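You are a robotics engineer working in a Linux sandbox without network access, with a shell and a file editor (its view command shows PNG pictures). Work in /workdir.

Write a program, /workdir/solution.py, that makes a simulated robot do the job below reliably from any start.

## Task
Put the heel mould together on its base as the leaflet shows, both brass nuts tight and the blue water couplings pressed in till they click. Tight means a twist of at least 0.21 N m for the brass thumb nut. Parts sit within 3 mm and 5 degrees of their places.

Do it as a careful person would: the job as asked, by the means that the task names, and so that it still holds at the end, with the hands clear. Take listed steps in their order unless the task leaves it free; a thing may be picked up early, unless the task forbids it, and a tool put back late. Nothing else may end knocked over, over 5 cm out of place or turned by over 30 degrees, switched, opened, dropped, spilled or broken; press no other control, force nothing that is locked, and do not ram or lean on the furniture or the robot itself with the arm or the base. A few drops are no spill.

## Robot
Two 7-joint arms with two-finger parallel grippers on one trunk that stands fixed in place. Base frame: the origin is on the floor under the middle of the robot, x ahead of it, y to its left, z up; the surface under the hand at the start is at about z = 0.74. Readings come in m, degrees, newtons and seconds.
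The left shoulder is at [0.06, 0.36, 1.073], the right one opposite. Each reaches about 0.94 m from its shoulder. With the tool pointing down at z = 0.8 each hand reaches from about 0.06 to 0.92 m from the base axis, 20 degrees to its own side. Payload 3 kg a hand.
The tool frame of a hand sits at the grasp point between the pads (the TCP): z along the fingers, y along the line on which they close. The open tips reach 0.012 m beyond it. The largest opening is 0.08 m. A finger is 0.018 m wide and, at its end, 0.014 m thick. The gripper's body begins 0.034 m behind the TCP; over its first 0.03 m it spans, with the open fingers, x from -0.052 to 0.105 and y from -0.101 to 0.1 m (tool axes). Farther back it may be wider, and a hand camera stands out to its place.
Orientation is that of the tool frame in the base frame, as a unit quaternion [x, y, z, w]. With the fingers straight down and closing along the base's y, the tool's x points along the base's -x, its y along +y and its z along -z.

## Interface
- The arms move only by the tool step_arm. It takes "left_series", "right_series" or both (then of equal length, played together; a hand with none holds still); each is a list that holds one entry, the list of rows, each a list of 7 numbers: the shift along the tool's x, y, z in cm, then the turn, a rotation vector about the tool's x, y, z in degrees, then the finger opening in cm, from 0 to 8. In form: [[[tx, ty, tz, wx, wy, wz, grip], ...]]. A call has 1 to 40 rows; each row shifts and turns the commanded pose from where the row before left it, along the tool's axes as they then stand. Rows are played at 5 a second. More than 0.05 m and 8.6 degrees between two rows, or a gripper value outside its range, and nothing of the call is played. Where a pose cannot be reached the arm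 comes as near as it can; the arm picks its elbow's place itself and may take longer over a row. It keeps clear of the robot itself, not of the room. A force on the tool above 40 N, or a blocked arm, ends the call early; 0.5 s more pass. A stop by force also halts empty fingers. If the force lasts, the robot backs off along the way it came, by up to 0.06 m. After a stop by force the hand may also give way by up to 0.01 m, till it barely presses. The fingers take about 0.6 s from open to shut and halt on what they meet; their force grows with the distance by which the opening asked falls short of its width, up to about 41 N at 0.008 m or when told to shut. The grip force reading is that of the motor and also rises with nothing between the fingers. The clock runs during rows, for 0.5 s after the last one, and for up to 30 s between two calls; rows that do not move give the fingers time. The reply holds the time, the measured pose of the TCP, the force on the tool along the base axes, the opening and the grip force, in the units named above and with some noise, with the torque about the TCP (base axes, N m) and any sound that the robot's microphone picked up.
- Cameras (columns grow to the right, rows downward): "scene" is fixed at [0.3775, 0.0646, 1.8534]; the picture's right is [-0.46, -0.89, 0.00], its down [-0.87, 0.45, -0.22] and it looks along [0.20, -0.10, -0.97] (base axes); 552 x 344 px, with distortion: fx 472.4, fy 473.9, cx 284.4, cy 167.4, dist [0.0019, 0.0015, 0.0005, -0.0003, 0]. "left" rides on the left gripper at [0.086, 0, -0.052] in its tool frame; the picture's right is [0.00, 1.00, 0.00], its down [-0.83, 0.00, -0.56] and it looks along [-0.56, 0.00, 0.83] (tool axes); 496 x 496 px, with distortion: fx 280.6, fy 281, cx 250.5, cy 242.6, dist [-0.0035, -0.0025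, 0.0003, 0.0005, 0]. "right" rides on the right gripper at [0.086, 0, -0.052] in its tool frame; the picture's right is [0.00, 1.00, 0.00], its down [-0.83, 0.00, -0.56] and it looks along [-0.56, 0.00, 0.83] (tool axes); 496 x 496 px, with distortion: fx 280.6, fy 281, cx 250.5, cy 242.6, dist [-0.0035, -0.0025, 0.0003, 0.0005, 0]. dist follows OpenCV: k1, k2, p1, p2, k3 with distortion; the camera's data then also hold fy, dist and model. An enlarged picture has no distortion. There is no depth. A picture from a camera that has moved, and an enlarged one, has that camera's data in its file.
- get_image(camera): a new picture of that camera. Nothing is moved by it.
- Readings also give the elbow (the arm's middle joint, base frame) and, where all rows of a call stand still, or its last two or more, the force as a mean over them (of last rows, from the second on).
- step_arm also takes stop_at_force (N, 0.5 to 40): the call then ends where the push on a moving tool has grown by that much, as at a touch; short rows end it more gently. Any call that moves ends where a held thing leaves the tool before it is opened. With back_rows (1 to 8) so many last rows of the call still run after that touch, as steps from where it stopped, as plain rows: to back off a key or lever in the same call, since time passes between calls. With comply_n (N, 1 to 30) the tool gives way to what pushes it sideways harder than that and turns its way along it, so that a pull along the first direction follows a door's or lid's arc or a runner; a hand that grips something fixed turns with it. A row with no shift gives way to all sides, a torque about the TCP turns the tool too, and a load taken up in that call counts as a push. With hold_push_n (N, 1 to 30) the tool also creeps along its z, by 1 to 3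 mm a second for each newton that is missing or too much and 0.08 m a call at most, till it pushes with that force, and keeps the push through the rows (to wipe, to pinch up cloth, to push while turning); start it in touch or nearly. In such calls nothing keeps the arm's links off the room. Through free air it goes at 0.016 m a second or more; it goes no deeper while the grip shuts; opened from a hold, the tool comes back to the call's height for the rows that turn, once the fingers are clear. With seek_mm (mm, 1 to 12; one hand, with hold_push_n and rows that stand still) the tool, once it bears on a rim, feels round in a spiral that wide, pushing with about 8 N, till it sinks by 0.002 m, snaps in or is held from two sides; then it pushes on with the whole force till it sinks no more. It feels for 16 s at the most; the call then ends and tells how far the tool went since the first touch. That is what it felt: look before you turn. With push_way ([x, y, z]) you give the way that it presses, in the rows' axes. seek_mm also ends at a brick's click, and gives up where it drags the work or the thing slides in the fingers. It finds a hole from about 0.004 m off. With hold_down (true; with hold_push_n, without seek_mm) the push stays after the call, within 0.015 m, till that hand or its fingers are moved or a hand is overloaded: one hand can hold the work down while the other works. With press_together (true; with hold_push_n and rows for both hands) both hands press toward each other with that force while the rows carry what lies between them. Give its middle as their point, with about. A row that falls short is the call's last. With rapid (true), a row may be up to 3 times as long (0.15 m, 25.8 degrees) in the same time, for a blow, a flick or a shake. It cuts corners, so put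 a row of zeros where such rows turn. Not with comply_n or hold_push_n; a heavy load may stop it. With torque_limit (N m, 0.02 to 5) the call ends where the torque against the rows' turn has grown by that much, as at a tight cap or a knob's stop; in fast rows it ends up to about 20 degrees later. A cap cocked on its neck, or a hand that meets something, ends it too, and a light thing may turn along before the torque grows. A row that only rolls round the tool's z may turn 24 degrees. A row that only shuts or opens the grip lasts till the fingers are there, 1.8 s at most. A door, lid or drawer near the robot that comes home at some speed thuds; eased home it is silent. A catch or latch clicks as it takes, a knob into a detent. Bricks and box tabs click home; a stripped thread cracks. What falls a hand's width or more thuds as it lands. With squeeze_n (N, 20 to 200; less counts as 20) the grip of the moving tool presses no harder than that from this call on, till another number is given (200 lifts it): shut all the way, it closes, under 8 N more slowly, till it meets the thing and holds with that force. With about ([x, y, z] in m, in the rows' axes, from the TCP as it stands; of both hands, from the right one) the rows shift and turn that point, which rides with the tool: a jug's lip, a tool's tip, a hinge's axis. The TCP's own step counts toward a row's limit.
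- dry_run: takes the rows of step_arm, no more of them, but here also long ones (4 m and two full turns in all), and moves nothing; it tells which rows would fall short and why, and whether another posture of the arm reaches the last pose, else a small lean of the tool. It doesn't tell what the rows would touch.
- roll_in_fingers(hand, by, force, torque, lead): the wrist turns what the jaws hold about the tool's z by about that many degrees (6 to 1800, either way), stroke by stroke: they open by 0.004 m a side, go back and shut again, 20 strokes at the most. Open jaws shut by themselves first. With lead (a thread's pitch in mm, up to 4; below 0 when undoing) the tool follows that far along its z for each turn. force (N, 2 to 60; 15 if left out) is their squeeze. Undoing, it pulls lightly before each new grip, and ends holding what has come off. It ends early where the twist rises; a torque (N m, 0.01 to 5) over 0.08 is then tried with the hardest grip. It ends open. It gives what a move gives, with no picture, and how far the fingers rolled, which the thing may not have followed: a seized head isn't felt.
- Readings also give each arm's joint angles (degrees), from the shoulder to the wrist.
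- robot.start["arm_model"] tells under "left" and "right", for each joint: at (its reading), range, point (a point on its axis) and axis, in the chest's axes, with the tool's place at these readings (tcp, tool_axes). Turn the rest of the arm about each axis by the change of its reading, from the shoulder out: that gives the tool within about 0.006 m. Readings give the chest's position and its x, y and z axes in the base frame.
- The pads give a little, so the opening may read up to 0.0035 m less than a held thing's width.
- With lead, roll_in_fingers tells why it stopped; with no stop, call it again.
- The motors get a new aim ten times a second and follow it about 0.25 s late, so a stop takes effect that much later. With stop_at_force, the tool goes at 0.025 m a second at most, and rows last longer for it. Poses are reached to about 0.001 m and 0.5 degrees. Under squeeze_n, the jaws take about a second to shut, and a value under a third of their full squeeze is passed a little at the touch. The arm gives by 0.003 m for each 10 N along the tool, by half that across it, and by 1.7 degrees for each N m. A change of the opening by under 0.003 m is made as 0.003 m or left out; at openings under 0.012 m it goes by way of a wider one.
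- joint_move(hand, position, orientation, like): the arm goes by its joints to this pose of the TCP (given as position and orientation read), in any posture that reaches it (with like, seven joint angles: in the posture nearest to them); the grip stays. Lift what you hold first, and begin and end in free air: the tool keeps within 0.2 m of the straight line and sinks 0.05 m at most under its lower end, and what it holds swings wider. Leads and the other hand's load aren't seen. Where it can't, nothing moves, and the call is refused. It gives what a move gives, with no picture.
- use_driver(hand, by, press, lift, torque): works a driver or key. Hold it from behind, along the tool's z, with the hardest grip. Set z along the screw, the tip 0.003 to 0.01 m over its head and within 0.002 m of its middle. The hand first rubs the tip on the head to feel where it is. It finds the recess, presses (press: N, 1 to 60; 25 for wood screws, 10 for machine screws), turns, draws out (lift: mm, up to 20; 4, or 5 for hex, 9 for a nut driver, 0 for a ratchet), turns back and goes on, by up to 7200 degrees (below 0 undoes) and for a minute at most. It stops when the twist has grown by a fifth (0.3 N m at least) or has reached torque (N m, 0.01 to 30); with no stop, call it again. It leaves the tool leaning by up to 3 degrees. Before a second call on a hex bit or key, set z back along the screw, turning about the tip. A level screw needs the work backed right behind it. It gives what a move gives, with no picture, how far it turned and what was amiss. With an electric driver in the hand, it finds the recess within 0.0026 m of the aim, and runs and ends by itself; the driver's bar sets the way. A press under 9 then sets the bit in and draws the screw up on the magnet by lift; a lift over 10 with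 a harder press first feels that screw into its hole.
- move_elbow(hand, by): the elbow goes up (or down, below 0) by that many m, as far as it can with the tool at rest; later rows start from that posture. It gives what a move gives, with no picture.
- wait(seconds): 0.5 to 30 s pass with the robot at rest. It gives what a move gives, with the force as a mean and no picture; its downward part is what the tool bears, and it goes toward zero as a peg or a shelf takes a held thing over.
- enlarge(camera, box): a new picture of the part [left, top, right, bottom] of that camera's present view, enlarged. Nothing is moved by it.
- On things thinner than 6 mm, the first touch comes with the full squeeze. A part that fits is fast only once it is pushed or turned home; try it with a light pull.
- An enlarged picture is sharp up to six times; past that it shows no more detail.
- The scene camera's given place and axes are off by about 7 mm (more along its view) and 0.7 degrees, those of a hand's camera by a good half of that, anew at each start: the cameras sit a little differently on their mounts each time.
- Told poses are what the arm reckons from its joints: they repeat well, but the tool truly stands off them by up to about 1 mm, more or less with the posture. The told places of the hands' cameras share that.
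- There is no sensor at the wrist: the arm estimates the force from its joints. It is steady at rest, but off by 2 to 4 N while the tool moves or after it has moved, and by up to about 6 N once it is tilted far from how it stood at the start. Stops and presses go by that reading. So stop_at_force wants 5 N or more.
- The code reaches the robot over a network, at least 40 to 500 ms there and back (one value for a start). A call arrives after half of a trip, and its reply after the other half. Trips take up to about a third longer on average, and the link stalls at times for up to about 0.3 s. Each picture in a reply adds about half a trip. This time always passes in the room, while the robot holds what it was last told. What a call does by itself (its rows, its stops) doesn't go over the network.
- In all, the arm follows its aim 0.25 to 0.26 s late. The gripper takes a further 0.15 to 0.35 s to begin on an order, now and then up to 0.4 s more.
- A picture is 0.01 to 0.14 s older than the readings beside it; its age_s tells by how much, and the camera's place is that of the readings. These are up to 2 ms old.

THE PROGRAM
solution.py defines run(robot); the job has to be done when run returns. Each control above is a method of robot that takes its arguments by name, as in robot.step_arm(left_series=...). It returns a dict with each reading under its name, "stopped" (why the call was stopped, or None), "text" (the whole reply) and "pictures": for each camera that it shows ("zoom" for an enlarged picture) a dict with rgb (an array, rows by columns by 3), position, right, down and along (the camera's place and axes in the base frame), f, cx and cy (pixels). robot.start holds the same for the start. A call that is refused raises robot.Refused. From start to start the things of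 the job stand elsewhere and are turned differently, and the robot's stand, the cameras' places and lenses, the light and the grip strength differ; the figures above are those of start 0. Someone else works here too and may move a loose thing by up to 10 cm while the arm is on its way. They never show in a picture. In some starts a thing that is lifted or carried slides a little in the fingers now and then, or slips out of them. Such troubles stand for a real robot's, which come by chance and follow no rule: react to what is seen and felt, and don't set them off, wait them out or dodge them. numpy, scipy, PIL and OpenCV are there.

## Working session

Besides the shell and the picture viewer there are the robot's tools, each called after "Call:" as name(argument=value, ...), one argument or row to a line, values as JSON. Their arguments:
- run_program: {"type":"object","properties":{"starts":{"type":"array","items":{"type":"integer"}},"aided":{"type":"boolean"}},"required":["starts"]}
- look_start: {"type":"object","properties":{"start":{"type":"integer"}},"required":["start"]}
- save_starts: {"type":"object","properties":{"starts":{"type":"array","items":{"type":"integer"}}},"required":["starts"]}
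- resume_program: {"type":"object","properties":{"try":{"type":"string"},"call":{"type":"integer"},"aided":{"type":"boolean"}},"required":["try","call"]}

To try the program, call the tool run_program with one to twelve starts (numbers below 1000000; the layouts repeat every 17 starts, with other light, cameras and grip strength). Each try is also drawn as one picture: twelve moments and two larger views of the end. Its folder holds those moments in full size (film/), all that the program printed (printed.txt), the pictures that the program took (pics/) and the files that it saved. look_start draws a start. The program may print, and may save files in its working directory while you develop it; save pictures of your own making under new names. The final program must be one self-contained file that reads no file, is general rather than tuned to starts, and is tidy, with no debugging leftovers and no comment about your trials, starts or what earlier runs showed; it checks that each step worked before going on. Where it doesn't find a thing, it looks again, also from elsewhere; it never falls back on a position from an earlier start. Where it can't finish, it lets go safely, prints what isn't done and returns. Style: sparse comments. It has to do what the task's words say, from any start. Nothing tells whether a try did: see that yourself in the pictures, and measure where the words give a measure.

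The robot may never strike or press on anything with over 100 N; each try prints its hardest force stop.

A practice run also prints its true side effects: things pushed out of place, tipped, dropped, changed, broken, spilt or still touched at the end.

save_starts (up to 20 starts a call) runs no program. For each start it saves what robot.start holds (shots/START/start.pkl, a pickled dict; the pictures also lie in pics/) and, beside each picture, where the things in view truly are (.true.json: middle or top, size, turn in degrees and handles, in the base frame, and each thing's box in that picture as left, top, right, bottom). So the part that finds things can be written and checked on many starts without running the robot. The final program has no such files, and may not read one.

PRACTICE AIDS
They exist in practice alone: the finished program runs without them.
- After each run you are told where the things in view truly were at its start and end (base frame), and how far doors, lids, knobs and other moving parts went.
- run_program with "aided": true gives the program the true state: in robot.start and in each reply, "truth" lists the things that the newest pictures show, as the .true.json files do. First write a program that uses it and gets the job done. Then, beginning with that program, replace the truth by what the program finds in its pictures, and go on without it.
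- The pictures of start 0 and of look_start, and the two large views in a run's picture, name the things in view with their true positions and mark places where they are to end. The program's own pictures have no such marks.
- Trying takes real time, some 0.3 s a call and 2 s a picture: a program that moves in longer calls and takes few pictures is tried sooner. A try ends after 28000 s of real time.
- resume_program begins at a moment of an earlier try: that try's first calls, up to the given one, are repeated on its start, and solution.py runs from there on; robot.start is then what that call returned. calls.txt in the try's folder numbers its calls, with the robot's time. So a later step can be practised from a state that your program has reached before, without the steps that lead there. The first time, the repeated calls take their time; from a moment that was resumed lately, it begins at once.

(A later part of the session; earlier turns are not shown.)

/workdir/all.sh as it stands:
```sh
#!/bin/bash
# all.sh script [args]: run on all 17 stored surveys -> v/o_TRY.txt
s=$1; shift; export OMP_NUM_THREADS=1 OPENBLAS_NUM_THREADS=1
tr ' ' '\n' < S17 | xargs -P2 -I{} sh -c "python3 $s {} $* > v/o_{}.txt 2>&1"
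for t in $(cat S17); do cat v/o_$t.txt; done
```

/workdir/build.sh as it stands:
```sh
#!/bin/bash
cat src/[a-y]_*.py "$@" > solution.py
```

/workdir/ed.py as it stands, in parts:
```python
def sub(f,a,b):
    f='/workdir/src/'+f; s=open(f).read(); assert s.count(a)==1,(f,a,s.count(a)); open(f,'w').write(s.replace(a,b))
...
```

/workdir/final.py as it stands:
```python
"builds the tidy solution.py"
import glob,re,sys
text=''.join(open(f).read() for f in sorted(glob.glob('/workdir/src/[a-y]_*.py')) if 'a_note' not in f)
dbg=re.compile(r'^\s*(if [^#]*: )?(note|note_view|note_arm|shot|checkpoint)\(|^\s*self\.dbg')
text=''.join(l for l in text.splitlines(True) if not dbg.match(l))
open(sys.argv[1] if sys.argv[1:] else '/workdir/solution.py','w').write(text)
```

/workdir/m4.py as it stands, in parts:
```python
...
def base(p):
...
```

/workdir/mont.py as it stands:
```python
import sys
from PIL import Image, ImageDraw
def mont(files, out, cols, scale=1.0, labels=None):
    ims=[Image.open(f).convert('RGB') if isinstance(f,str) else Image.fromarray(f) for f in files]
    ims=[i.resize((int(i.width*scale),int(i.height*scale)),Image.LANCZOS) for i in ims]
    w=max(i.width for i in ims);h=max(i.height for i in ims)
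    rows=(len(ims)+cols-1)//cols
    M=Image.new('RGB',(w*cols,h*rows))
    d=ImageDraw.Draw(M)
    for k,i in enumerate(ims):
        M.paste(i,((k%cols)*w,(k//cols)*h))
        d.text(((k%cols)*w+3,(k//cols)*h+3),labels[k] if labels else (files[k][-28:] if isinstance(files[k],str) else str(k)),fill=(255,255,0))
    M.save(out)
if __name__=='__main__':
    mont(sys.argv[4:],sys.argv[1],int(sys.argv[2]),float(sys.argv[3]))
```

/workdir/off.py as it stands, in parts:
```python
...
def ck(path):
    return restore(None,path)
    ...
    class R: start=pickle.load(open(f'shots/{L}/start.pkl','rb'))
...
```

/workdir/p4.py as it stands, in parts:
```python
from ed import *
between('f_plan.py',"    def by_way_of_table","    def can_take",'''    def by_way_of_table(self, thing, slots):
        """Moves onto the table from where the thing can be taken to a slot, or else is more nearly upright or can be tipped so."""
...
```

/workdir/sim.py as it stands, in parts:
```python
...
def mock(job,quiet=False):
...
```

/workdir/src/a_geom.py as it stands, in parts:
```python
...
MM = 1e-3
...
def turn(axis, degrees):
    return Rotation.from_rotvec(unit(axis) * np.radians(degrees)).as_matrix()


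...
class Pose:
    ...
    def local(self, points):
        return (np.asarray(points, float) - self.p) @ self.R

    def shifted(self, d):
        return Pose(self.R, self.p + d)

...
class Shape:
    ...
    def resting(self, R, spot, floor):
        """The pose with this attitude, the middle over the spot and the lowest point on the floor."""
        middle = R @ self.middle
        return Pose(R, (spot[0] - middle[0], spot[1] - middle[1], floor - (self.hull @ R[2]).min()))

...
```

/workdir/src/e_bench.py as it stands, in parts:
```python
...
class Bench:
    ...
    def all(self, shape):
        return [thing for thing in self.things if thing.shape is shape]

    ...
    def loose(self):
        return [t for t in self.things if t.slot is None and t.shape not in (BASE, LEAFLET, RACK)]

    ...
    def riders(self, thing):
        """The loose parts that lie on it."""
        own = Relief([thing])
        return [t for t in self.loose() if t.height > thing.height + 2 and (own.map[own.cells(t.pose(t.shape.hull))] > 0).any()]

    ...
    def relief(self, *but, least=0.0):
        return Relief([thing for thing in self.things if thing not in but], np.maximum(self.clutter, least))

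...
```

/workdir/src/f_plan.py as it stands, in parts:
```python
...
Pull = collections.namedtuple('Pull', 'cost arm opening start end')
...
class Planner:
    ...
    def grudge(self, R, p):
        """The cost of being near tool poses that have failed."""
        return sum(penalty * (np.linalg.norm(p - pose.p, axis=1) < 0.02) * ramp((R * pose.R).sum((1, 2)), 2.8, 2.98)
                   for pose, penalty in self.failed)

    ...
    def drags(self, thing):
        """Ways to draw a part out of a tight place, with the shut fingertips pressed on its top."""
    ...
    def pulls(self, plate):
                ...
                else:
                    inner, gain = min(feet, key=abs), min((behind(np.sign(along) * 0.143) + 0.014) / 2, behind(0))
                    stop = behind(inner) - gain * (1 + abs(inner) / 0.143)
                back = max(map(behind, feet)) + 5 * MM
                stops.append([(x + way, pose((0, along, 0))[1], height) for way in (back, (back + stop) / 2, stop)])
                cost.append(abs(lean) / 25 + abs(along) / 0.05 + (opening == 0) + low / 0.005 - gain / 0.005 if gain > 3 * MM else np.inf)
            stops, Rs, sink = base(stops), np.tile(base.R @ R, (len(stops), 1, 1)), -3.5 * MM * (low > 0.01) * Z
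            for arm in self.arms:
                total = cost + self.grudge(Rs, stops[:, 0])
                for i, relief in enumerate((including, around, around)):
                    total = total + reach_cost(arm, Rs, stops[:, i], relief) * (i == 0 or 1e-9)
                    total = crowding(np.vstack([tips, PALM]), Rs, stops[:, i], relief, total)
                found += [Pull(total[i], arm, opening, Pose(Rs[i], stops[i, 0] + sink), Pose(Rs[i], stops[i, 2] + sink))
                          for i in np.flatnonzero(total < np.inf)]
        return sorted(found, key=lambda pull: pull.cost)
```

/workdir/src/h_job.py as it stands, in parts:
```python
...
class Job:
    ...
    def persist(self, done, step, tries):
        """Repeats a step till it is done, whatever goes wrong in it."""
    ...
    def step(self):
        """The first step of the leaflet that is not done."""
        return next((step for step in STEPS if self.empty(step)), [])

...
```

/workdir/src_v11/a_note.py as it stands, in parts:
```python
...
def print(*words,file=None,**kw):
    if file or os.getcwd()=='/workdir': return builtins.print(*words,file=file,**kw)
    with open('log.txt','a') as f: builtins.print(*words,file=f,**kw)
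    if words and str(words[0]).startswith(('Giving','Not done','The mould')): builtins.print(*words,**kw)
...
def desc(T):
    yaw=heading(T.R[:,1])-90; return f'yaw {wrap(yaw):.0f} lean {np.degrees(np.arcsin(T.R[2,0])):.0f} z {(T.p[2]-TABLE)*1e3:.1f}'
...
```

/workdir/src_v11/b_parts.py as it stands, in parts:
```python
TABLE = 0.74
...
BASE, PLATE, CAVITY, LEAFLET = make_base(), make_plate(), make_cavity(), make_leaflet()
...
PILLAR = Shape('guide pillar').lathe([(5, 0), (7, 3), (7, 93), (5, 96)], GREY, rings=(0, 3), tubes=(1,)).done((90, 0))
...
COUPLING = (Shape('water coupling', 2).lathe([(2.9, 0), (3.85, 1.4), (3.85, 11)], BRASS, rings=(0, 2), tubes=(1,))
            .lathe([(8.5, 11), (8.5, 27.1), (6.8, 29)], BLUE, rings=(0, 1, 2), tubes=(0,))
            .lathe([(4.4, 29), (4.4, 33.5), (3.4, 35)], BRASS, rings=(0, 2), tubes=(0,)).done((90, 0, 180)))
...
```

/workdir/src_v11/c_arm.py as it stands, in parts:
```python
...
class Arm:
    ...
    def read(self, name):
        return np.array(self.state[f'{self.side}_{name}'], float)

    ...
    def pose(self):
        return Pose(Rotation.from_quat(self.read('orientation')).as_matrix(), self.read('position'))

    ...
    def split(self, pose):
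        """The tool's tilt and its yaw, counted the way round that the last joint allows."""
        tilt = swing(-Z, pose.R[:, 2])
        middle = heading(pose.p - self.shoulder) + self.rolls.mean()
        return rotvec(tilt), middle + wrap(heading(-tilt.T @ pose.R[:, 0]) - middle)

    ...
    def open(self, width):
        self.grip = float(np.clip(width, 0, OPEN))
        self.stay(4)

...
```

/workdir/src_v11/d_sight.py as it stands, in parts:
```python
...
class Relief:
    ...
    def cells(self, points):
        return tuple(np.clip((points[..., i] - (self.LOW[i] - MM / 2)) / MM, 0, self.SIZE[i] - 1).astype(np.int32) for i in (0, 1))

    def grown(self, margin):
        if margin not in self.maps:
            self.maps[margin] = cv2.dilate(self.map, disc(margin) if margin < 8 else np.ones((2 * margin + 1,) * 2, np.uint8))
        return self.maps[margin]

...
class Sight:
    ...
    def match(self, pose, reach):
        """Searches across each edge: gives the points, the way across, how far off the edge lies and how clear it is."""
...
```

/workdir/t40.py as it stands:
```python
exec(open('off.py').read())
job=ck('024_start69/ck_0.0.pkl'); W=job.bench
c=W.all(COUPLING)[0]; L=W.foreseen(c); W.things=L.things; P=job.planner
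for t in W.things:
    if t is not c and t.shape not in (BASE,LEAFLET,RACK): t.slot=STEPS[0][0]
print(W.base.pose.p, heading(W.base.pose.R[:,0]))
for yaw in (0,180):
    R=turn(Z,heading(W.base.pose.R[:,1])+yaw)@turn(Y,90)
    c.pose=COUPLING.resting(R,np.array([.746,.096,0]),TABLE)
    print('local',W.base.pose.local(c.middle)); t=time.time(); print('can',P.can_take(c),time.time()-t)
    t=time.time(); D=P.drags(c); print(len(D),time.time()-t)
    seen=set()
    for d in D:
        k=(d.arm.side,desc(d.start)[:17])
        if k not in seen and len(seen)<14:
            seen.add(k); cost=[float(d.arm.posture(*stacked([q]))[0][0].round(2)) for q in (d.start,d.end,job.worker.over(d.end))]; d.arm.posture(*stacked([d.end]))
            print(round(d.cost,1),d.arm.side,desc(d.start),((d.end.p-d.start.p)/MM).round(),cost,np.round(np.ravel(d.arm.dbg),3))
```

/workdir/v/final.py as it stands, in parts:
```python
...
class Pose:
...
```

```bash
cd /workdir && cat > /tmp/e.py <<'E'
from ed import *
sub('f_plan.py','total = cost + self.grudge(Rs, stops[:, 0])','total = np.array(cost) + self.grudge(Rs, stops[:, 0])')
E
PYTHONPATH=. python3 /tmp/e.py; ./all.sh sim.py | grep -E "^---|hemmed|^OK|FAIL|Error|coupling" | cut -c1-130
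```

```text
--- L 0
water coupling [ 0.734 -0.309] 90 > ([0.45, 0.02], 89) r 5.7 yaw 95 lean 0 z 17.9 op43 > yaw 5 lean 0 z 17.9 2s
water coupling [0.508 0.162] 89 > ([0.45, -0.02], 89) l 5.0 yaw -36 lean 8 z 17.9 op43 > yaw -6 lean 8 z 17.9 2s
OK 27 28s plate [0.73  0.012] 0 > ([0.32, -0.24], 0) l 4.4 yaw -
--- L 1
water coupling [0.396 0.15 ] 90 > t -64 mm l 5.1 yaw 1 lean 30 z 16.4 op24 > yaw -120 lean -60 z 118.5 0s
OK 26 23s plate [0.78  0.101] 0 > ([0.4, -0.26], 0) l 5.0 yaw -9
--- L 2
water coupling [0.544 0.043] 89 > t -64 mm r 5.2 yaw 85 lean 35 z 16.3 op24 > yaw 105 lean -55 z 116.7 1s
water coupling [0.575 0.226] 90 > t +64 mm l 6.6 yaw -140 lean 35 z 16.3 op24 > yaw -105 lean -55 z 116.7 0s
OK 22 17s plate [0.849 0.082] 0 > ([0.44, 0.29], 0) l 8.1 yaw -7
--- L 3
water coupling [ 0.764 -0.203] 89 > ([0.5, -0.01], 89) r 4.8 yaw 98 lean 0 z 17.9 op43 > yaw -7 lean -0 z 17.9 2s
OK 25 19s plate [0.78  0.007] 0 > ([0.42, -0.39], 0) r 6.7 yaw -
--- L 4
water coupling [ 0.593 -0.06 ] 90 > t -64 mm r 5.8 yaw 155 lean 35 z 16.3 op24 > yaw 120 lean -55 z 116.7 0s
water coupling [ 0.398 -0.238] 89 > t +64 mm l 6.2 yaw 179 lean 35 z 16.3 op24 > yaw -120 lean -55 z 116.7 0s
OK 24 20s plate [0.78  0.102] 0 > ([0.39, 0.26], 0) l 6.0 yaw -9
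--- L 5
water coupling [0.795 0.199] 89 > t +64 mm l 5.6 yaw 124 lean 35 z 16.3 op24 > yaw -120 lean -55 z 116.7 0s
water coupling [ 0.776 -0.489] 89 > ([0.44, 0.02], 89) r 6.8 yaw 37 lean 15 z 17.8 op43 > yaw 22 lean 15 z 17.8 1s
water coupling [0.45 0.  ] 89 > t -64 mm r 5.4 yaw -68 lean 35 z 16.3 op24 > yaw 120 lean -55 z 116.7 0s
OK 23 20s plate [ 0.73  -0.115] 0 > ([0.36, 0.15], 0) r 5.4 yaw 
--- L 6
  hemmed water coupling [ 0.625 -0.121  0.748]
water coupling [ 0.625 -0.121] 89 > ([0.4, 0.18], 89) r 8.8 yaw -7 lean 0 z 17.4 op40 > yaw 8 lean -0 z 17.4 6s
water coupling [0.394 0.168] 89 > t -64 mm l 6.3 yaw -112 lean 35 z 16.3 op24 > yaw -120 lean -55 z 119.7 0s
OK 21 18s plate [ 0.801 -0.054] 0 > ([0.4, -0.12], 0) r 7.6 yaw 
--- L 7
water coupling [0.765 0.096] 89 > ([0.43, 0.0], 90) l 4.6 yaw -15 lean 0 z 18.4 op24 > yaw -0 lean 0 z 18.4 2s
water coupling [ 0.66  -0.406] 89 > ([0.43, 0.0], 89) r 7.7 yaw -16 lean 0 z 18.4 op24 > yaw -1 lean 0 z 18.4 2s
OK 28 34s plate [ 0.743 -0.174] 0 > ([0.29, -0.12], 0) r 8.0 yaw
--- L 8
water coupling [0.599 0.251] 89 > ([0.45, 0.02], 89) l 4.9 yaw -55 lean 8 z 14.9 op43 > yaw -10 lean 8 z 14.9 3s
water coupling [ 0.678 -0.39 ] 90 > ([0.45, -0.02], 90) r 5.2 yaw 54 lean 15 z 17.8 op43 > yaw -6 lean 15 z 17.8 1s
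OK 26 30s plate [ 0.73  -0.066] 0 > ([0.51, -0.24], 0) r 6.5 yaw
--- L 9
water coupling [0.746 0.297] 89 > ([0.45, -0.02], 89) l 4.6 yaw 57 lean 0 z 17.9 op43 > yaw -3 lean 0 z 17.9 3s
water coupling [ 0.8   -0.109] 90 > ([0.45, 0.02], 90) r 8.0 yaw 33 lean -25 z 17.6 op43 > yaw 168 lean -25 z 17.6 1s
OK 25 22s plate [ 0.73  -0.043] 0 > ([0.34, 0.2], 0) r 3.6 yaw 9
--- L 10
water coupling [0.863 0.22 ] 89 > ([0.44, -0.01], 89) l 6.9 yaw -73 lean -20 z 16.7 op24 > yaw -133 lean -20 z 16.7 3s
OK 24 20s plate [ 0.73 -0.02] 0 > ([0.46, -0.33], 0) r 6.2 yaw 9
--- L 11
water coupling [0.692 0.098] 90 > ([0.37, 0.01], 90) l 8.2 yaw -166 lean -8 z 15.9 op36 > yaw 149 lean -8 z 15.9 1s
water coupling [0.358 0.008] 90 > t +64 mm l 6.4 yaw -166 lean 35 z 16.3 op24 > yaw -135 lean -55 z 116.7 0s
water coupling [ 0.666 -0.412] 89 > ([0.47, -0.01], 90) r 6.7 yaw 76 lean 25 z 16.6 op24 > yaw -29 lean 25 z 16.6 1s
water coupling [0.45 0.  ] 90 > t -64 mm r 5.2 yaw 151 lean 35 z 16.3 op24 > yaw 120 lean -55 z 116.7 0s
OK 24 21s plate [ 0.73  -0.049] 0 > ([0.35, 0.2], 0) r 5.5 yaw 9
--- L 12
water coupling [ 0.524 -0.409] 89 > ([0.45, 0.02], 89) r 5.9 yaw 99 lean 15 z 17.8 op43 > yaw -6 lean 15 z 17.8 2s
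water coupling [ 0.803 -0.042] 90 > ([0.44, 0.02], 90) r 7.8 yaw 21 lean -20 z 17.7 op43 > yaw -159 lean -20 z 17.7 1s
water coupling [0.45 0.  ] 90 > t -64 mm r 5.5 yaw -69 lean 35 z 16.3 op24 > yaw 120 lean -55 z 116.7 0s
OK 25 23s plate [ 0.73  -0.045] 0 > ([0.36, 0.2], 0) r 2.5 yaw 9
--- L 13
water coupling [0.444 0.217] 89 > ([0.45, 0.02], 89) l 5.4 yaw -62 lean 15 z 17.8 op43 > yaw -2 lean 15 z 17.8 4s
water coupling [ 0.834 -0.268] 89 > ([0.43, 0.0], 90) r 5.5 yaw 57 lean 0 z 18.4 op24 > yaw -3 lean 0 z 18.4 2s
OK 24 32s plate [0.739 0.106] 0 > ([0.3, 0.01], 0) l 8.1 yaw -84
--- L 14
water coupling [0.58 0.33] 90 > t -64 mm l 6.7 yaw -108 lean 30 z 16.4 op24 > yaw -120 lean -60 z 116.5 0s
OK 23 18s plate [0.73  0.105] 0 > ([0.35, -0.3], 0) l 4.4 yaw -9
--- L 15
water coupling [0.495 0.289] 89 > ([0.38, 0.05], 89) l 5.8 yaw 24 lean 15 z 17.8 op43 > yaw -6 lean 15 z 17.8 4s
water coupling [ 0.472 -0.036] 180 > ([0.45, 0.02], 90) r 7.9 yaw 135 lean -20 z 20.6 op24 > yaw 90 lean 50 z 16.2 25s
OK 26 51s plate [ 0.73  -0.045] 0 > ([0.35, 0.18], 0) r 4.6 yaw 
--- L 16
water coupling [0.745 0.104] 89 > ([0.4, -0.2], 89) l 6.5 yaw -174 lean 0 z 17.4 op40 > yaw -9 lean -0 z 17.4 1s
water coupling [ 0.629 -0.146] 89 > ([0.48, -0.03], 89) r 4.8 yaw 29 lean 0 z 18.4 op24 > yaw -1 lean 0 z 18.4 2s
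OK 24 19s plate [0.78  0.065] 0 > ([0.34, 0.09], 0) l 4.9 yaw 90
```

```bash
cd /workdir && cat > sim3.py <<'E'
src=open('sim.py').read().split("if __name__")[0]; exec(src)
tr=sys.argv[1]; L=int(tr.split('start')[1])%17
_note=note
def note(*a): pass
for case in range(int(sys.argv[2])):
    job=mock(ck(tr+'/ck_0.0.pkl'),True); W=job.bench; rng=np.random.default_rng(100*L+case); t0=time.time()
    job.persist(job.plate_is_near,job.fetch_plate,25); B=W.base.pose; moved=[]
    def drag(t,u):
        job.n+=1; job.log.append('drag '+t.shape.name); t.pose=t.pose.shifted((u.end.p-u.start.p)*(1,1,0)); t.hemmed=None
    job.worker.pull=drag
    cand=[t for t in W.loose() if t.shape not in (PLATE,PILLAR) and t.height<1.5 and not W.riders(t)]
    for i in rng.permutation(len(cand))[:3]:
        t=cand[i]; rel=W.relief(t)
        for _ in range(300):
            x=rng.choice([-1,1,1])*rng.uniform(.05,.085); q=t.shape.resting(turn(Z,rng.uniform(0,360))@t.pose.R,B((x,rng.uniform(-.16,.16),0)),TABLE)
            if L==1 and case==0 and not moved:
                t=W.all(COUPLING)[0]; rel=W.relief(t); q=COUPLING.resting(turn(Z,90)@turn(Y,90),np.array([.746,.096,0]),TABLE)
            if (rel.grown(3)[rel.cells(q(t.shape.skin))]<=0).all():
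                t.pose=q; moved.append(f'{t.shape.name}{(B.local(t.middle)[:2]/MM).round().astype(int)}'); break
    n0=job.n; job.n=0
    try: job.persist(lambda: not job.step(), job.fill, 120); res='OK'
    except Halt as h: res='FAIL '+str(h)+' '+str(job.log[-2:])
    print('L',L,case,res,job.n,sum(l.startswith('drag') for l in job.log),'hem',sum(1 for t in W.things if t.hemmed),' '.join(moved),f'{time.time()-t0:.0f}s',flush=True)
E
timeout 575 ./all.sh sim3.py 2 | cut -c1-260
```

```text
L 0 0 OK 23 0 hem 0 cavity block[ 76 116] sprue bush[-69 -25] cavity block[83 23] 30s
L 0 1 OK 21 0 hem 0 cavity block[ 78 -15] water coupling[-84  72] locking block[  71 -147] 23s
L 1 0 OK 22 0 hem 0 water coupling[ 61 -10] water coupling[-69   1] core pin[-67 153] 23s
L 1 1 OK 21 0 hem 0 cavity block[ 82 -33] core pin[84 88] cavity block[-82  56] 23s
L 2 0 OK 21 0 hem 0 water coupling[  82 -124] cavity block[ 82 -75] core pin[ 66 119] 17s
L 2 1 OK 22 0 hem 0 cavity block[84 19] water coupling[ -78 -100] water coupling[  77 -159] 22s
L 3 0 OK 22 0 hem 0 cavity block[ 82 -27] water coupling[ 78 121] seat core[  85 -115] 21s
L 3 1 OK 22 0 hem 0 cavity block[ 83 -96] seat core[73 75] cavity block[ 82 -34] 21s
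L 4 0 OK 21 0 hem 0 core pin[78 54] water coupling[69 94] water coupling[80 30] 20s
L 4 1 OK 19 0 hem 0 cavity block[81 46] thumb nut[ 82 125] locking block[ 74 -68] 18s
L 5 0 OK 20 0 hem 0 seat core[ 78 -22] locking block[-67 140] cavity block[ 83 112] 20s
L 5 1 OK 20 0 hem 0 core pin[ 80 -36] water coupling[75 98] cavity block[82 55] 16s
L 6 0 OK 21 0 hem 0 water coupling[-82  81] seat core[ 84 -68] core pin[  71 -155] 18s
L 6 1 OK 20 0 hem 0 cavity block[82 79] seat core[  77 -119] thumb nut[ 67 154] 14s
L 7 0 OK 24 0 hem 0 sprue bush[ 62 -58] cavity block[-78   5] water coupling[  59 -152] 32s
L 7 1 OK 23 0 hem 0 cavity block[-83 105] core pin[ 72 -60] water coupling[77 -7] 28s
L 8 0 OK 22 0 hem 0 cavity block[-77  49] seat core[ 73 -36] sprue bush[84 30] 25s
L 8 1 OK 23 0 hem 0 locking block[-81  18] water coupling[ 66 114] cavity block[ 77 -46] 26s
L 9 0 OK 21 0 hem 0 locking block[ -82 -118] locking block[78 26] sprue bush[ 64 111] 20s
L 9 1 OK 23 0 hem 0 cavity block[ -76 -116] sprue bush[ 64 159] thumb nut[71 63] 24s
L 10 0 OK 20 0 hem 0 seat core[-78 -99] sprue bush[ 84 -70] water coupling[ 72 128] 19s
L 10 1 OK 20 0 hem 0 locking block[-82 -96] core pin[59 91] seat core[ 81 -55] 15s
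L 11 0 OK 22 0 hem 0 thumb nut[-73  63] thumb nut[66 41] locking block[  72 -156] 25s
L 11 1 OK 20 0 hem 0 core pin[73 54] locking block[ 85 -98] cavity block[ 76 143] 21s
L 12 0 OK 22 0 hem 0 cavity block[ 78 151] thumb nut[ 78 -73] locking block[  61 -127] 22s
L 12 1 OK 22 0 hem 0 water coupling[  70 -156] thumb nut[-70 -78] core pin[ -62 -138] 17s
L 13 0 OK 23 0 hem 0 seat core[ 82 -10] seat core[  83 -137] sprue bush[ 66 -79] 29s
L 13 1 OK 24 0 hem 0 thumb nut[ 66 -76] thumb nut[83  9] core pin[-57 -64] 24s
L 14 0 OK 20 0 hem 0 sprue bush[-65  10] seat core[ 81 -90] thumb nut[ 71 126] 20s
L 14 1 OK 19 0 hem 0 seat core[77 82] cavity block[-73   9] sprue bush[-85 -93] 15s
L 15 0 OK 22 0 hem 0 cavity block[-74   6] sprue bush[-73 -92] sprue bush[  66 -159] 50s
L 15 1 OK 22 0 hem 0 locking block[68 71] locking block[ 68 -33] sprue bush[66 14] 46s
L 16 0 OK 21 0 hem 0 core pin[ 82 149] locking block[ 78 -85] sprue bush[-71 -95] 19s
L 16 1 OK 20 0 hem 0 locking block[81 14] sprue bush[ 75 138] seat core[  82 -105] 16s
```

```bash
cd /workdir && cat > t43.py <<'E'
exec(open('off.py').read())
for d in sorted(glob.glob('runs/0[345]*/log.txt')):
    last=None; n=0
    for l in open(d):
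        if l.startswith('CK'): last=l.split()[1]
        m=re.match(r'== pull (.*?) \[(.*?)\] (\w+) (\S+) (.*)',l)
        if m and last and float(m[4])==0 and (m[1]!='cover plate' or d.startswith('runs/059')) and n<2:
            n+=1
            try: job=ck(d[5:-7]+last)
            except Exception as e: print(d,'no ck',e); continue
            p=np.array(m[2].split(),float); c=[t for t in job.bench.loose() if t.shape.name==m[1]]
            if not c: continue
            t=min(c,key=lambda t:np.linalg.norm(t.middle-p)); t0=time.time(); D=job.planner.drags(t)
            print(d[5:-8],m[1],'h%.0f'%t.height,'| old',m[3],m[5],'| new',(D[0].arm.side,desc(D[0].start),((D[0].end.p-D[0].start.p)/MM).round().tolist(),round(float(D[0].cost),1)) if D else None,f'{time.time()-t0:.1f}s')
E
python3 t43.py | cut -c1-220
```

```text
039_start101 core pin h21 | old left yaw -45 lean 0 z 48.7 [18.  4. -3.] | new ('left', 'yaw -45 lean 0 z 48.7', [18.0, 4.0, -3.0], -16.5) 16.5s
039_start101 core pin h21 | old left yaw -45 lean 0 z 49.1 [ 8.  2. -3.] | new ('left', 'yaw -45 lean 0 z 49.1', [8.0, 2.0, -3.0], -6.7) 12.0s
040_start92 core pin h21 | old right yaw 30 lean 0 z 48.7 [12. -6. -3.] | new ('right', 'yaw 30 lean 0 z 48.7', [12.0, -6.0, -3.0], -9.0) 13.5s
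043_start93 seat core h55 | old right yaw 75 lean 0 z 109.6 [ 32. -32.  -3.] | new ('right', 'yaw 15 lean 0 z 109.6', [32.0, -32.0, -3.0], -5.7) 21.1s
043_start93 seat core h57 | old right yaw 75 lean 0 z 105.1 [ 32. -32.  -3.] | new ('right', 'yaw 15 lean 0 z 105.1', [32.0, -32.0, -3.0], -5.7) 22.7s
044_start89 core pin h18 | old left yaw 45 lean 0 z 46.4 [-2. 14. -3.] | new ('left', 'yaw 45 lean 0 z 46.4', [-2.0, 14.0, -3.0], -9.0) 11.3s
059_start93 cover plate h-0 | old right yaw 30 lean 0 z 27.6 [-22.   8.  -3.] | new ('right', 'yaw 30 lean 0 z 27.6', [-32.0, 8.0, -3.0], -41.5) 20.9s
```

```bash
cd /workdir && python3 final.py v/final_d.py && python3 unused.py v/final_d.py; awk 'length>140' v/final_d.py; ./build.sh
```

```text
unused def run
unused local scan total
        for point, yaw, lean in itertools.product(crests, range(0, 360, 15), (0, *(k * lean for lean in (12, 20, 35, 46) for k in (1, -1)))):
                found += [Pull(cost[i], arm, 0, Pose(R[i], p[i]), Pose(R[i], p[i] + way - 3 * MM * Z)) for i in np.flatnonzero(cost < np.inf)]
```

```bash
cd /workdir && cat > /tmp/e.py <<'E'
from ed import *
sub('f_plan.py','range(0, 360, 15), (0, *(k * lean for lean in (12, 20, 35, 46) for k in (1, -1)))):','range(0, 360, 15), (0, 12, -12, 20, -20, 35, -35, 46, -46)):')
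sub('f_plan.py','''                found += [Pull(cost[i], arm, 0, Pose(R[i], p[i]), Pose(R[i], p[i] + way - 3 * MM * Z)) for i in np.flatnonzero(cost < np.inf)]
''','''                i = cost.argmin()
                if cost[i] < np.inf:
                    found.append(Pull(cost[i], arm, 0, Pose(R[i], p[i]), Pose(R[i], p[i] + way - 3 * MM * Z)))
''')
E
PYTHONPATH=. python3 /tmp/e.py; python3 final.py v/final_d.py && awk 'length>140' v/final_d.py; python3 t40.py | tail -3; timeout 40 python3 -u t43.py | head -2 | cut -c1-200; ./build.sh
```

```text
local [ 0.0605415  -0.00965621  0.008585  ]
can False 0.21926450729370117
0 0.4859788417816162
039_start101 core pin h21 | old left yaw -45 lean 0 z 48.7 [18.  4. -3.] | new ('left', 'yaw -45 lean 0 z 48.7', [18.0, 4.0, -3.0], -16.5) 15.3s
039_start101 core pin h21 | old left yaw -45 lean 0 z 49.1 [ 8.  2. -3.] | new ('left', 'yaw -45 lean 0 z 49.1', [8.0, 2.0, -3.0], -6.7) 11.5s
Traceback (most recent call last):
  File "/workdir/t43.py", line 14, in <module>
    print(d[5:-8],m[1],'h%.0f'%t.height,'| old',m[3],m[5],'| new',(D[0].arm.side,desc(D[0].start),((D[0].end.p-D[0].start.p)/MM).round().tolist(),round(float(D[0].cost),1)) if D else None,f'{time.time()-t0:.1f}s')
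    ~~~~~^^^^^^^^^^^^^^^^^^^^^^^^^^^^^^^^^^^^^^^^^^^^^^^^^^^^^^^^^^^^^^^^^^^^^^^^^^^^^^^^^^^^^^^^^^^^^^^^^^^^^^^^^^^^^^^^^^^^^^^^^^^^^^^^^^^^^^^^^^^^^^^^^^^^^^^^^^^^^^^^^^^^^^^^^^^^^^^^^^^^^^^^^^^^^^^^^^^^^^^^^^^^
  File "/workdir/src/a_note.py", line 6, in print
    if file or os.getcwd()=='/workdir': return builtins.print(*words,file=file,**kw)
                                               ~~~~~~~~~~~~~~^^^^^^^^^^^^^^^^^^^^^^^
BrokenPipeError: [Errno 32] Broken pipe
```

Call:
run_program(
  starts=[120,121],
  aided=true,
)

```text
start 120: the program ran to its end; ended at 1621 s after 711 calls; force stops 0; side effects: none; picture: runs/062_start120/film.png
truly, at the start (base frame, m): mould cover plate middle [0.826, 0.101, 0.748], turned -90.0 degrees; core pin middle [0.575, 0.068, 0.758], turned -100.0 degrees; cavity block middle [0.489, 0.31, 0.766], turned -134.0 degrees; cavity block middle [0.775, 0.305, 0.766], turned 63.0 degrees; brass locking block middle [0.5, 0.233, 0.761], turned -124.0 degrees; seat core middle [0.602, 0.322, 0.748], turned -170.0 degrees; guide pillar middle [0.807, 0.419, 0.792], turned -74.0 degrees; copper sprue bush middle [0.751, 0.193, 0.756], turned -45.0 degrees; core pin middle [0.473, 0.046, 0.758], turned 115.0 degrees; cavity block middle [0.47, -0.025, 0.766], turned 83.0 degrees; cavity block middle [0.903, -0.254, 0.766], turned 97.0 degrees; brass locking block middle [0.608, 0.019, 0.761], turned 119.0 degrees; seat core middle [0.601, -0.102, 0.748], turned -89.0 degrees; guide pillar middle [0.826, -0.116, 0.792], turned -103.0 degrees; copper sprue bush middle [0.563, -0.246, 0.756], turned 158.0 degrees; brass thumb nut middle [0.585, 0.219, 0.749], turned 100.0 degrees
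truly, at the end (base frame, m): mould cover plate middle [0.685, 0.105, 0.831], turned -90.0 degrees; core pin middle [0.685, 0.138, 0.764], turned -100.0 degrees; cavity block middle [0.685, 0.123, 0.786], turned -90.0 degrees; cavity block middle [0.685, 0.088, 0.786], turned 90.0 degrees; brass locking block middle [0.685, 0.173, 0.781], turned -90.0 degrees; seat core middle [0.685, 0.137, 0.815], turned -169.0 degrees; guide pillar middle [0.685, 0.201, 0.794], turned 105.0 degrees; copper sprue bush middle [0.685, 0.073, 0.832], turned 118.0 degrees; core pin middle [0.685, 0.073, 0.764], turned 115.0 degrees; cavity block middle [0.685, 0.152, 0.786], turned 90.0 degrees; brass locking block middle [0.685, 0.037, 0.781], turned 90.0 degrees; guide pillar middle [0.685, 0.009, 0.794], turned 20.0 degrees; brass thumb nut middle [0.685, 0.233, 0.845], turned 135.0 degrees; water coupling middle [0.685, 0.169, 0.846], turned -42.0 degrees; brass thumb nut middle [0.685, -0.023, 0.845], turned 93.0 degrees; water coupling middle [0.685, 0.041, 0.846], turned 48.0 degrees
The mould is assembled.

start 121: the program ran to its end; ended at 1632 s after 698 calls; force stops 1, the hardest at 40 N; side effects: none; picture: runs/062_start121/film.png
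truly, at the start (base frame, m): mould cover plate middle [0.878, 0.085, 0.748], turned -88.0 degrees; core pin middle [0.669, 0.162, 0.758], turned 47.0 degrees; cavity block middle [0.586, 0.297, 0.766], turned 51.0 degrees; cavity block middle [0.743, 0.307, 0.766], turned 34.0 degrees; brass locking block middle [0.821, 0.298, 0.761], turned 54.0 degrees; seat core middle [0.67, 0.379, 0.748], turned 97.0 degrees; guide pillar middle [0.865, 0.385, 0.792], turned -90.0 degrees; copper sprue bush middle [0.925, 0.409, 0.756], turned 84.0 degrees; core pin middle [0.806, 0.078, 0.758], turned 137.0 degrees; cavity block middle [0.522, -0.098, 0.766], turned 168.0 degrees; cavity block middle [0.624, -0.035, 0.766], turned -88.0 degrees; brass locking block middle [0.599, 0.085, 0.761], turned 48.0 degrees; seat core middle [0.61, -0.114, 0.748], turned -93.0 degrees; guide pillar middle [0.878, -0.225, 0.792], turned -103.0 degrees; copper sprue bush middle [0.809, -0.112, 0.756], turned -163.0 degrees; brass thumb nut middle [0.797, 0.448, 0.749], turned -170.0 degrees
truly, at the end (base frame, m): mould cover plate middle [0.735, 0.104, 0.831], turned -90.0 degrees; core pin middle [0.735, 0.138, 0.764], turned 78.0 degrees; cavity block middle [0.735, 0.122, 0.786], turned -90.0 degrees; cavity block middle [0.735, 0.087, 0.786], turned 90.0 degrees; brass locking block middle [0.735, 0.173, 0.781], turned -90.0 degrees; seat core middle [0.735, 0.137, 0.815], turned 173.0 degrees; guide pillar middle [0.735, 0.201, 0.794], turned 21.0 degrees; copper sprue bush middle [0.735, 0.137, 0.832], turned -65.0 degrees; core pin middle [0.735, 0.073, 0.764], turned 137.0 degrees; cavity block middle [0.735, 0.058, 0.786], turned -90.0 degrees; cavity block middle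 [0.735, 0.152, 0.786], turned 90.0 degrees; brass locking block middle [0.735, 0.037, 0.781], turned 90.0 degrees; seat core middle [0.735, 0.072, 0.815], turned -91.0 degrees; guide pillar middle [0.735, 0.009, 0.794], turned -42.0 degrees; copper sprue bush middle [0.735, 0.072, 0.832], turned -106.0 degrees; brass thumb nut middle [0.735, 0.233, 0.845], turned 114.0 degrees
The mould is assembled.
```

```bash
cd /workdir; grep -nE "hemmed|Retry|STOP|== water|== pull" runs/062_start120/log.txt | cut -c1-200; echo; grep -nE "hemmed|Retry|STOP" runs/062_start121/log.txt | cut -c1-200; grep -n -B8 -A6 "STOP.*force" runs/062_start121/log.txt | cut -c1-220 | head -60; grep -n "40" runs/062_start121/log.txt | grep -i "stopped" | head
```

```text
70:== water coupling [ 0.759 -0.023  0.748] to [0.471 0.136 0.749] right 2.61 yaw 151 lean 0 z 18.4 > yaw 1 lean -0 z 18.4 clock 176.1
80:== water coupling [0.78  0.042 0.748] to [0.398 0.083 0.749] left 2.61 yaw 172 lean 15 z 16.3 > yaw -8 lean 15 z 16.3 clock 226.7
90:== pull cover plate [0.827 0.101 0.748] left 0.08 yaw -180 lean 25 z 17.6 [-51.6  -0.    0. ]
338:== water coupling [0.396 0.067 0.749] to water coupling at +64 mm left 3.99 yaw -98 lean 35 z 16.3 > yaw -120 lean -55 z 116.7 clock 1497.6
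360:== water coupling [0.489 0.138 0.749] to water coupling at -64 mm left 4.96 yaw 1 lean 30 z 16.4 > yaw -120 lean -60 z 118.5 clock 1570.7

94:  STOP stopped in row 6 (left hand): the force on the tool passed its limit at 40 N (the readings are from after the stop); the commanded pose is now the measured one 0.01 [0.895 0.15  0.768] 
86-  s002  in hand 0.86 1 [0.1 0.5 0.8] [ 0.  -0.3  0. ]
87-  lower [ 0.   0.2 -0.5] [-2.4  0.9  5. ] None 
88-  s003  confirm 0.89 0.93 9.33 0.59 0.01
89-CK ck_194.8.pkl real 227
90-== pull cover plate [0.878 0.085 0.748] left 0 yaw -180 lean 25 z 26.1 [-45.2  -0.    0. ]
91-  elbow left 24.29
92-  elbow now 24.34 [-0.4 -0.9  0.3]
93-  s004  confirm 0.9 0.98 24.16 0.39 0.1
94:  STOP stopped in row 6 (left hand): the force on the tool passed its limit at 40 N (the readings are from after the stop); the commanded pose is now the measured one 0.01 [0.895 0.15  0.768] 
95-  lower [1.  0.7 1.5] [-1.7 -0.5  1.8] stopped in row 6 (left hand): the force on the tool passed its limit at 40 N (the readings are from after the stop); the commanded pose is now the measured one 
96-  pulled [0.3 0.2 1.4] [0.3 0.4 1.8] None
97-CK ck_218.7.pkl real 251
98-  large cover plate [0.8494 0.0845 0.7404] 13.04 0.05 0.74 1.0 23.39
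99-found cover plate
100-  large cover plate [0.8494 0.0845 0.74  ] -166.94 0.0 0.73 0.99 22.64
94:  STOP stopped in row 6 (left hand): the force on the tool passed its limit at 40 N (the readings are from after the stop); the commanded pose is now the measured one 0.01 [0.895 0.15  0.768] 
95:  lower [1.  0.7 1.5] [-1.7 -0.5  1.8] stopped in row 6 (left hand): the force on the tool passed its limit at 40 N (the readings are from after the stop); the commanded pose is now the measured one 
```

```bash
cd /workdir; cat cl.py res.sh build.sh; awk '$2>150 && $2<480' runs/061_start120/calls.txt | cut -c1-110 | awk 'NR%3==0' | head -70
```

```text
import sys,json,glob,os
tr=sys.argv[1]; a,b=map(float,sys.argv[2:4])
L=[l.split() for l in open(f'runs/{tr}/calls.txt')]
ns=sorted(int(os.path.basename(f).split('_')[0]) for f in glob.glob(f'runs/{tr}/pics/*_zoom.png')); k=0
out='';last=0
for l in L:
    n,t,c=int(l[0]),float(l[1]),l[3]; d=t-last; last=t; s=''
    if c=='enlarge':
        p=json.load(open(f'runs/{tr}/pics/{ns[k]:03d}_zoom.json')); s=f"\n#{n} {t:.0f}s pic{ns[k]} "; k+=1
    elif c=='dry_run': s='d '
    else: s=f"{'' if c=='step_arm' else c[0].upper()}{d:.1f}{'!'+' '.join(l[4:]) if l[4:] else ''} "
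    if a<t<b: out+=s
print(out)
#!/bin/bash
# res.sh TRY CLOCK [body.py] : builds solution.py that resumes from that checkpoint; prints the call number
cat src/[a-y]_*.py > solution.py
cat >> solution.py <<EOT

def run(robot):
    job = restore(robot, '$1/ck_$2.pkl')
    try:
        body(job)
    except (Trouble, Halt) as trouble:
        print('Giving up:', trouble)
        job.finish()
def body(job):
    job.assemble(); job.finish()
EOT
[ -n "$3" ] && cat $3 >> solution.py
grep -n " $2" runs/$1/calls.txt | cut -c1-100 | tail -3
#!/bin/bash
cat src/[a-y]_*.py "$@" > solution.py
99 154.9 s step_arm
102 159.2 s dry_run
105 165.4 s step_arm
108 173.7 s step_arm
111 176.8 s enlarge
114 182.7 s dry_run
117 190.5 s enlarge
120 195.5 s step_arm
123 201.5 s step_arm
126 208.4 s enlarge
129 217.4 s step_arm
132 222.4 s step_arm
135 229.5 s step_arm
138 238.5 s move_elbow
141 241.6 s step_arm
144 247.3 s step_arm
147 255.4 s step_arm
150 257.3 s step_arm
153 265.8 s step_arm
156 271.6 s step_arm
159 277.4 s step_arm
162 288.9 s step_arm
165 294.6 s step_arm
168 296.6 s dry_run
171 305.6 s enlarge
174 308.5 s enlarge
177 313.5 s enlarge
180 318.4 s enlarge
183 324.8 s enlarge
186 329.5 s step_arm
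189 335.3 s step_arm
192 341.1 s enlarge
195 349.7 s step_arm
198 354.1 s step_arm
201 362.4 s step_arm
204 365.2 s step_arm
207 371.7 s step_arm
210 377.1 s step_arm
213 379.2 s enlarge
216 385.4 s step_arm
219 389.8 s step_arm
222 393.8 s dry_run
225 397.6 s dry_run
228 403.6 s step_arm
231 407.9 s dry_run
234 413.2 s step_arm
237 416.4 s step_arm
240 422.3 s step_arm
243 428.3 s step_arm
246 432.5 s step_arm
249 436.9 s dry_run
252 441.9 s dry_run
255 448.1 s step_arm
258 452.4 s dry_run
261 457.9 s step_arm
264 461.1 s step_arm
267 469.6 s step_arm
270 472.7 s enlarge
273 477.5 s enlarge
```

```bash
cd /workdir && cat e14.py; python3 cl.py 061_start120 195 480
```

```text
def run(robot):
    class R: pass
    r = R(); r.start = pickle.load(open('/workdir/shots/114/start.pkl', 'rb'))
    job = Job(r)
    for a in job.arms:
        a.robot = robot
        a.cast = colour_cast(a.robot.get_image(camera=a.side)['pictures'][a.side]['rgb'])
    job.arms[0].call('wait', seconds=0.5)
    for a in job.arms:
        a.aim = a.pose
        a.open(OPEN)
    try:
        job.survey()
        checkpoint(job)
        job.persist(lambda: not job.worker.held and any(p.pose.R[2, 2] > 0.99 for p in job.bench.all(PLATE)), job.fill, 5)
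        print('The mould plate is turned')
    except (Trouble, Halt) as trouble:
        print('Giving up:', trouble)
    job.finish()
3.1 1.9 1.8 2.3 d 6.5 
#126 208s pic150 1.8 4.9 2.3 1.9 0.9 2.2 
#133 223s pic158 d 5.7 d 7.7 M1.1 
#139 239s pic165 d 2.5 
#142 242s pic168 d 5.2 
#145 248s pic171 d 5.7 
#148 256s pic175 d 1.5 2.9 1.9 3.7 2.7 d 2.8 
#157 272s pic185 d 5.3 
#160 278s pic188 d 2.9 
#163 289s pic192 d 5.3 M1.3 
#167 296s pic196 d 7.5 M1.4 
#171 306s pic201 d 2.3 
#174 308s pic204 d 4.4 
#177 314s pic207 d 4.5 
#180 318s pic210 d 4.5 
#183 325s pic214 d 1.5 2.9 1.6 1.9 2.3 d 5.5 
#192 341s pic224 1.8 4.9 1.9 1.7 0.8 1.9 
#199 354s pic231 d 3.9 
#202 362s pic235 d 2.3 2.9 1.8 1.8 2.3 d 2.9 
#211 377s pic244 1.8 
#213 379s pic246 1.4 1.7 3.1 1.7 1.8 0.9 2.3 
#221 392s pic255 d 3.3 
#224 397s pic258 d 1.5 2.6 1.9 1.9 2.2 d 3.3 
#233 411s pic268 1.8 
#235 413s pic270 1.4 1.7 2.5 2.1 1.3 2.0 1.3 2.7 1.7 1.6 0.9 2.1 
#248 435s pic284 d 4.5 
#251 442s pic287 d 1.8 2.7 1.7 1.9 2.2 d 3.5 
#260 456s pic297 1.8 
#262 458s pic299 1.4 1.7 3.9 2.7 1.9 1.0 1.9 
#270 473s pic308 d 3.7 
#273 478s pic311 d 1.4 
```

Call:
save_starts(
  starts=[120],
)

```text
shots/120: start.pkl, pics/000_scene.true.json, pics/000_right.true.json, pics/000_left.true.json
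```

```bash
cd /workdir && sed -e 's#shots/114#shots/120#' -e "s#job.persist(lambda: not job.worker.held and any.*#job.persist(job.plate_is_near, job.fetch_plate, 5); job.persist(lambda: any(t.slot for t in job.bench.things), job.fill, 8)#" -e "s/The mould plate is turned/The mould has its first pin/" e14.py > e16.py && tail -9 e16.py && ./build.sh e16.py
```

```text
        a.open(OPEN)
    try:
        job.survey()
        checkpoint(job)
        job.persist(job.plate_is_near, job.fetch_plate, 5); job.persist(lambda: any(t.slot for t in job.bench.things), job.fill, 8)
        print('The mould has its first pin')
    except (Trouble, Halt) as trouble:
        print('Giving up:', trouble)
    job.finish()
```

Call:
resume_program(
  try="061_start120",
  call=199,
  aided=true,
)

```text
start 120: the program ran to its end; ended at 581 s after 139 calls; force stops 0; side effects: none; picture: runs/064_start120/film.png
truly, at the start (base frame, m): mould cover plate middle [0.826, 0.101, 0.748], turned -90.0 degrees; core pin middle [0.575, 0.068, 0.758], turned -100.0 degrees; cavity block middle [0.489, 0.31, 0.766], turned -134.0 degrees; cavity block middle [0.775, 0.305, 0.766], turned 63.0 degrees; brass locking block middle [0.5, 0.233, 0.761], turned -124.0 degrees; seat core middle [0.602, 0.322, 0.748], turned -170.0 degrees; guide pillar middle [0.807, 0.419, 0.792], turned -74.0 degrees; copper sprue bush middle [0.751, 0.193, 0.756], turned -45.0 degrees; core pin middle [0.473, 0.046, 0.758], turned 115.0 degrees; cavity block middle [0.47, -0.025, 0.766], turned 83.0 degrees; cavity block middle [0.903, -0.254, 0.766], turned 97.0 degrees; brass locking block middle [0.608, 0.019, 0.761], turned 119.0 degrees; seat core middle [0.601, -0.102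, 0.748], turned -89.0 degrees; guide pillar middle [0.826, -0.116, 0.792], turned -103.0 degrees; copper sprue bush middle [0.563, -0.246, 0.756], turned 158.0 degrees; brass thumb nut middle [0.585, 0.219, 0.749], turned 100.0 degrees
truly, at the end (base frame, m): mould cover plate middle [0.401, -0.27, 0.748], turned -75.0 degrees; core pin middle [0.685, 0.138, 0.764], turned -100.0 degrees; cavity block middle [0.489, 0.31, 0.766], turned -134.0 degrees; cavity block middle [0.775, 0.305, 0.766], turned 63.0 degrees; brass locking block middle [0.5, 0.233, 0.761], turned -124.0 degrees; seat core middle [0.602, 0.322, 0.748], turned -170.0 degrees; guide pillar middle [0.807, 0.419, 0.792], turned -74.0 degrees; copper sprue bush middle [0.397, 0.15, 0.756], turned -76.0 degrees; core pin middle [0.473, 0.046, 0.758], turned 115.0 degrees; cavity block middle [0.47, -0.025, 0.766], turned 83.0 degrees; cavity block middle [0.903, -0.254, 0.766], turned 97.0 degrees; brass locking block middle [0.608, 0.019, 0.761], turned 119.0 degrees; seat core middle [0.601, -0.102, 0.748], turned -89.0 degrees; guide pillar middle [0.826, -0.116, 0.792], turned -103.0 degrees; copper sprue bush middle [0.563, -0.246, 0.756], turned 158.0 degrees; brass thumb nut middle [0.585, 0.219, 0.749], turned 100.0 degrees
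The mould has its first pin
Not done: core pin at -32 mm, cavity block at +18 mm, cavity block at -18 mm, cavity block at +47 mm, cavity block at -47 mm, locking block at +69 mm, locking block at -69 mm, seat core at +32 mm, seat core at -32 mm, guide pillar at +96 mm, guide pillar at -96 mm, cover plate, thumb nut at +128 mm, thumb nut at -128 mm, sprue bush at +32 mm, sprue bush at -32 mm, water coupling at +64 mm, water coupling at -64 mm
```

```bash
cd /workdir && grep -vE "^  (no|large|socket)" runs/064_start120/log.txt | tail -32 | cut -c1-200
```

```text
found locking block [0.6086 0.0191 0.7611] 0 0.89 0.98 15.03 0.0 0
found locking block [0.5009 0.2334 0.7607] 0 0.88 0.99 14.74 0.0 0
found thumb nut [0.5859 0.219  0.7499] 0 0.67 0.96 8.37 0.0 0
found thumb nut [ 0.4975 -0.1603  0.7493] 0 0.54 0.94 5.99 0.0 0
found sprue bush [0.3975 0.1493 0.7565] 0 0.71 0.84 6.7 0.0 0
found sprue bush [ 0.564  -0.2465  0.7565] 0 0.67 0.82 6.07 0.0 0
found water coupling [0.7465 0.0959 0.7485] 89 0.76 0.94 8.15 0.0 0
found water coupling [0.4965 0.1365 0.7482] 90 0.68 0.92 6.73 0.0 0
found core pin [0.5755 0.0675 0.7581] 0 0.78 0.84 7.15 0.0 0
found core pin [0.4736 0.0463 0.7577] 0 0.75 0.85 6.81 0.0 0
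CK ck_461.6.pkl real 450
  hemmed water coupling [0.747 0.096 0.748]
== water coupling [0.747 0.096 0.748] to [0.405 0.079 0.749] left 2.74 yaw -179 lean 8 z 17.9 > yaw -29 lean 8 z 17.9 clock 461.6
  s001  confirm 0.87 0.99 9.35 0.46 0.11
  lower [ 0.3  0.4 -0.2] [-1.3 -0.2 -0.6] None 
  shut 33.9 35.0 41.3
  s002  in hand 0.82 1 [ 0.4 -0.1 -0.5] [ 0.1  0.  -0.1]
  lower [0.4 0.2 0. ] [-0.8  1.6  6.1] None 
  s003  confirm 0.88 0.99 9.38 0.05 0.02
CK ck_537.7.pkl real 516
== core pin [0.576 0.067 0.758] to core pin at +32 mm left 1.68 yaw -30 lean 0 z 29.4 > yaw -30 lean 0 z 35.4 clock 537.7
  s004  confirm 0.94 0.84 9.22 0.72 0.01
  lower [ 0.   0.1 -0.6] [-0.8  0.6 -0.7] None 
  shut 14.6 15.8 41.3
  s005  in hand 0.89 1 [-0.4 -0.3  0.2] [ 0.2 -0.2  0. ]
  s006  host 0.79 [ 0.   0.  -0.1]
  lower [-0.3  0.1 -0.2] [ 1.8  0.2 -1.9] None 
  lower [ 0.4  0.1 -0.3] [ 0.9 -0.5 -0.5] None 
  s007  seated [0.91 0.87 0.83] [ 0.   0.4 -0.3] True
CK ck_575.1.pkl real 549
The mould has its first pin
Not done: core pin at -32 mm, cavity block at +18 mm, cavity block at -18 mm, cavity block at +47 mm, cavity block at -47 mm, locking block at +69 mm, locking block at -69 mm, seat core at +32 mm, sea
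```

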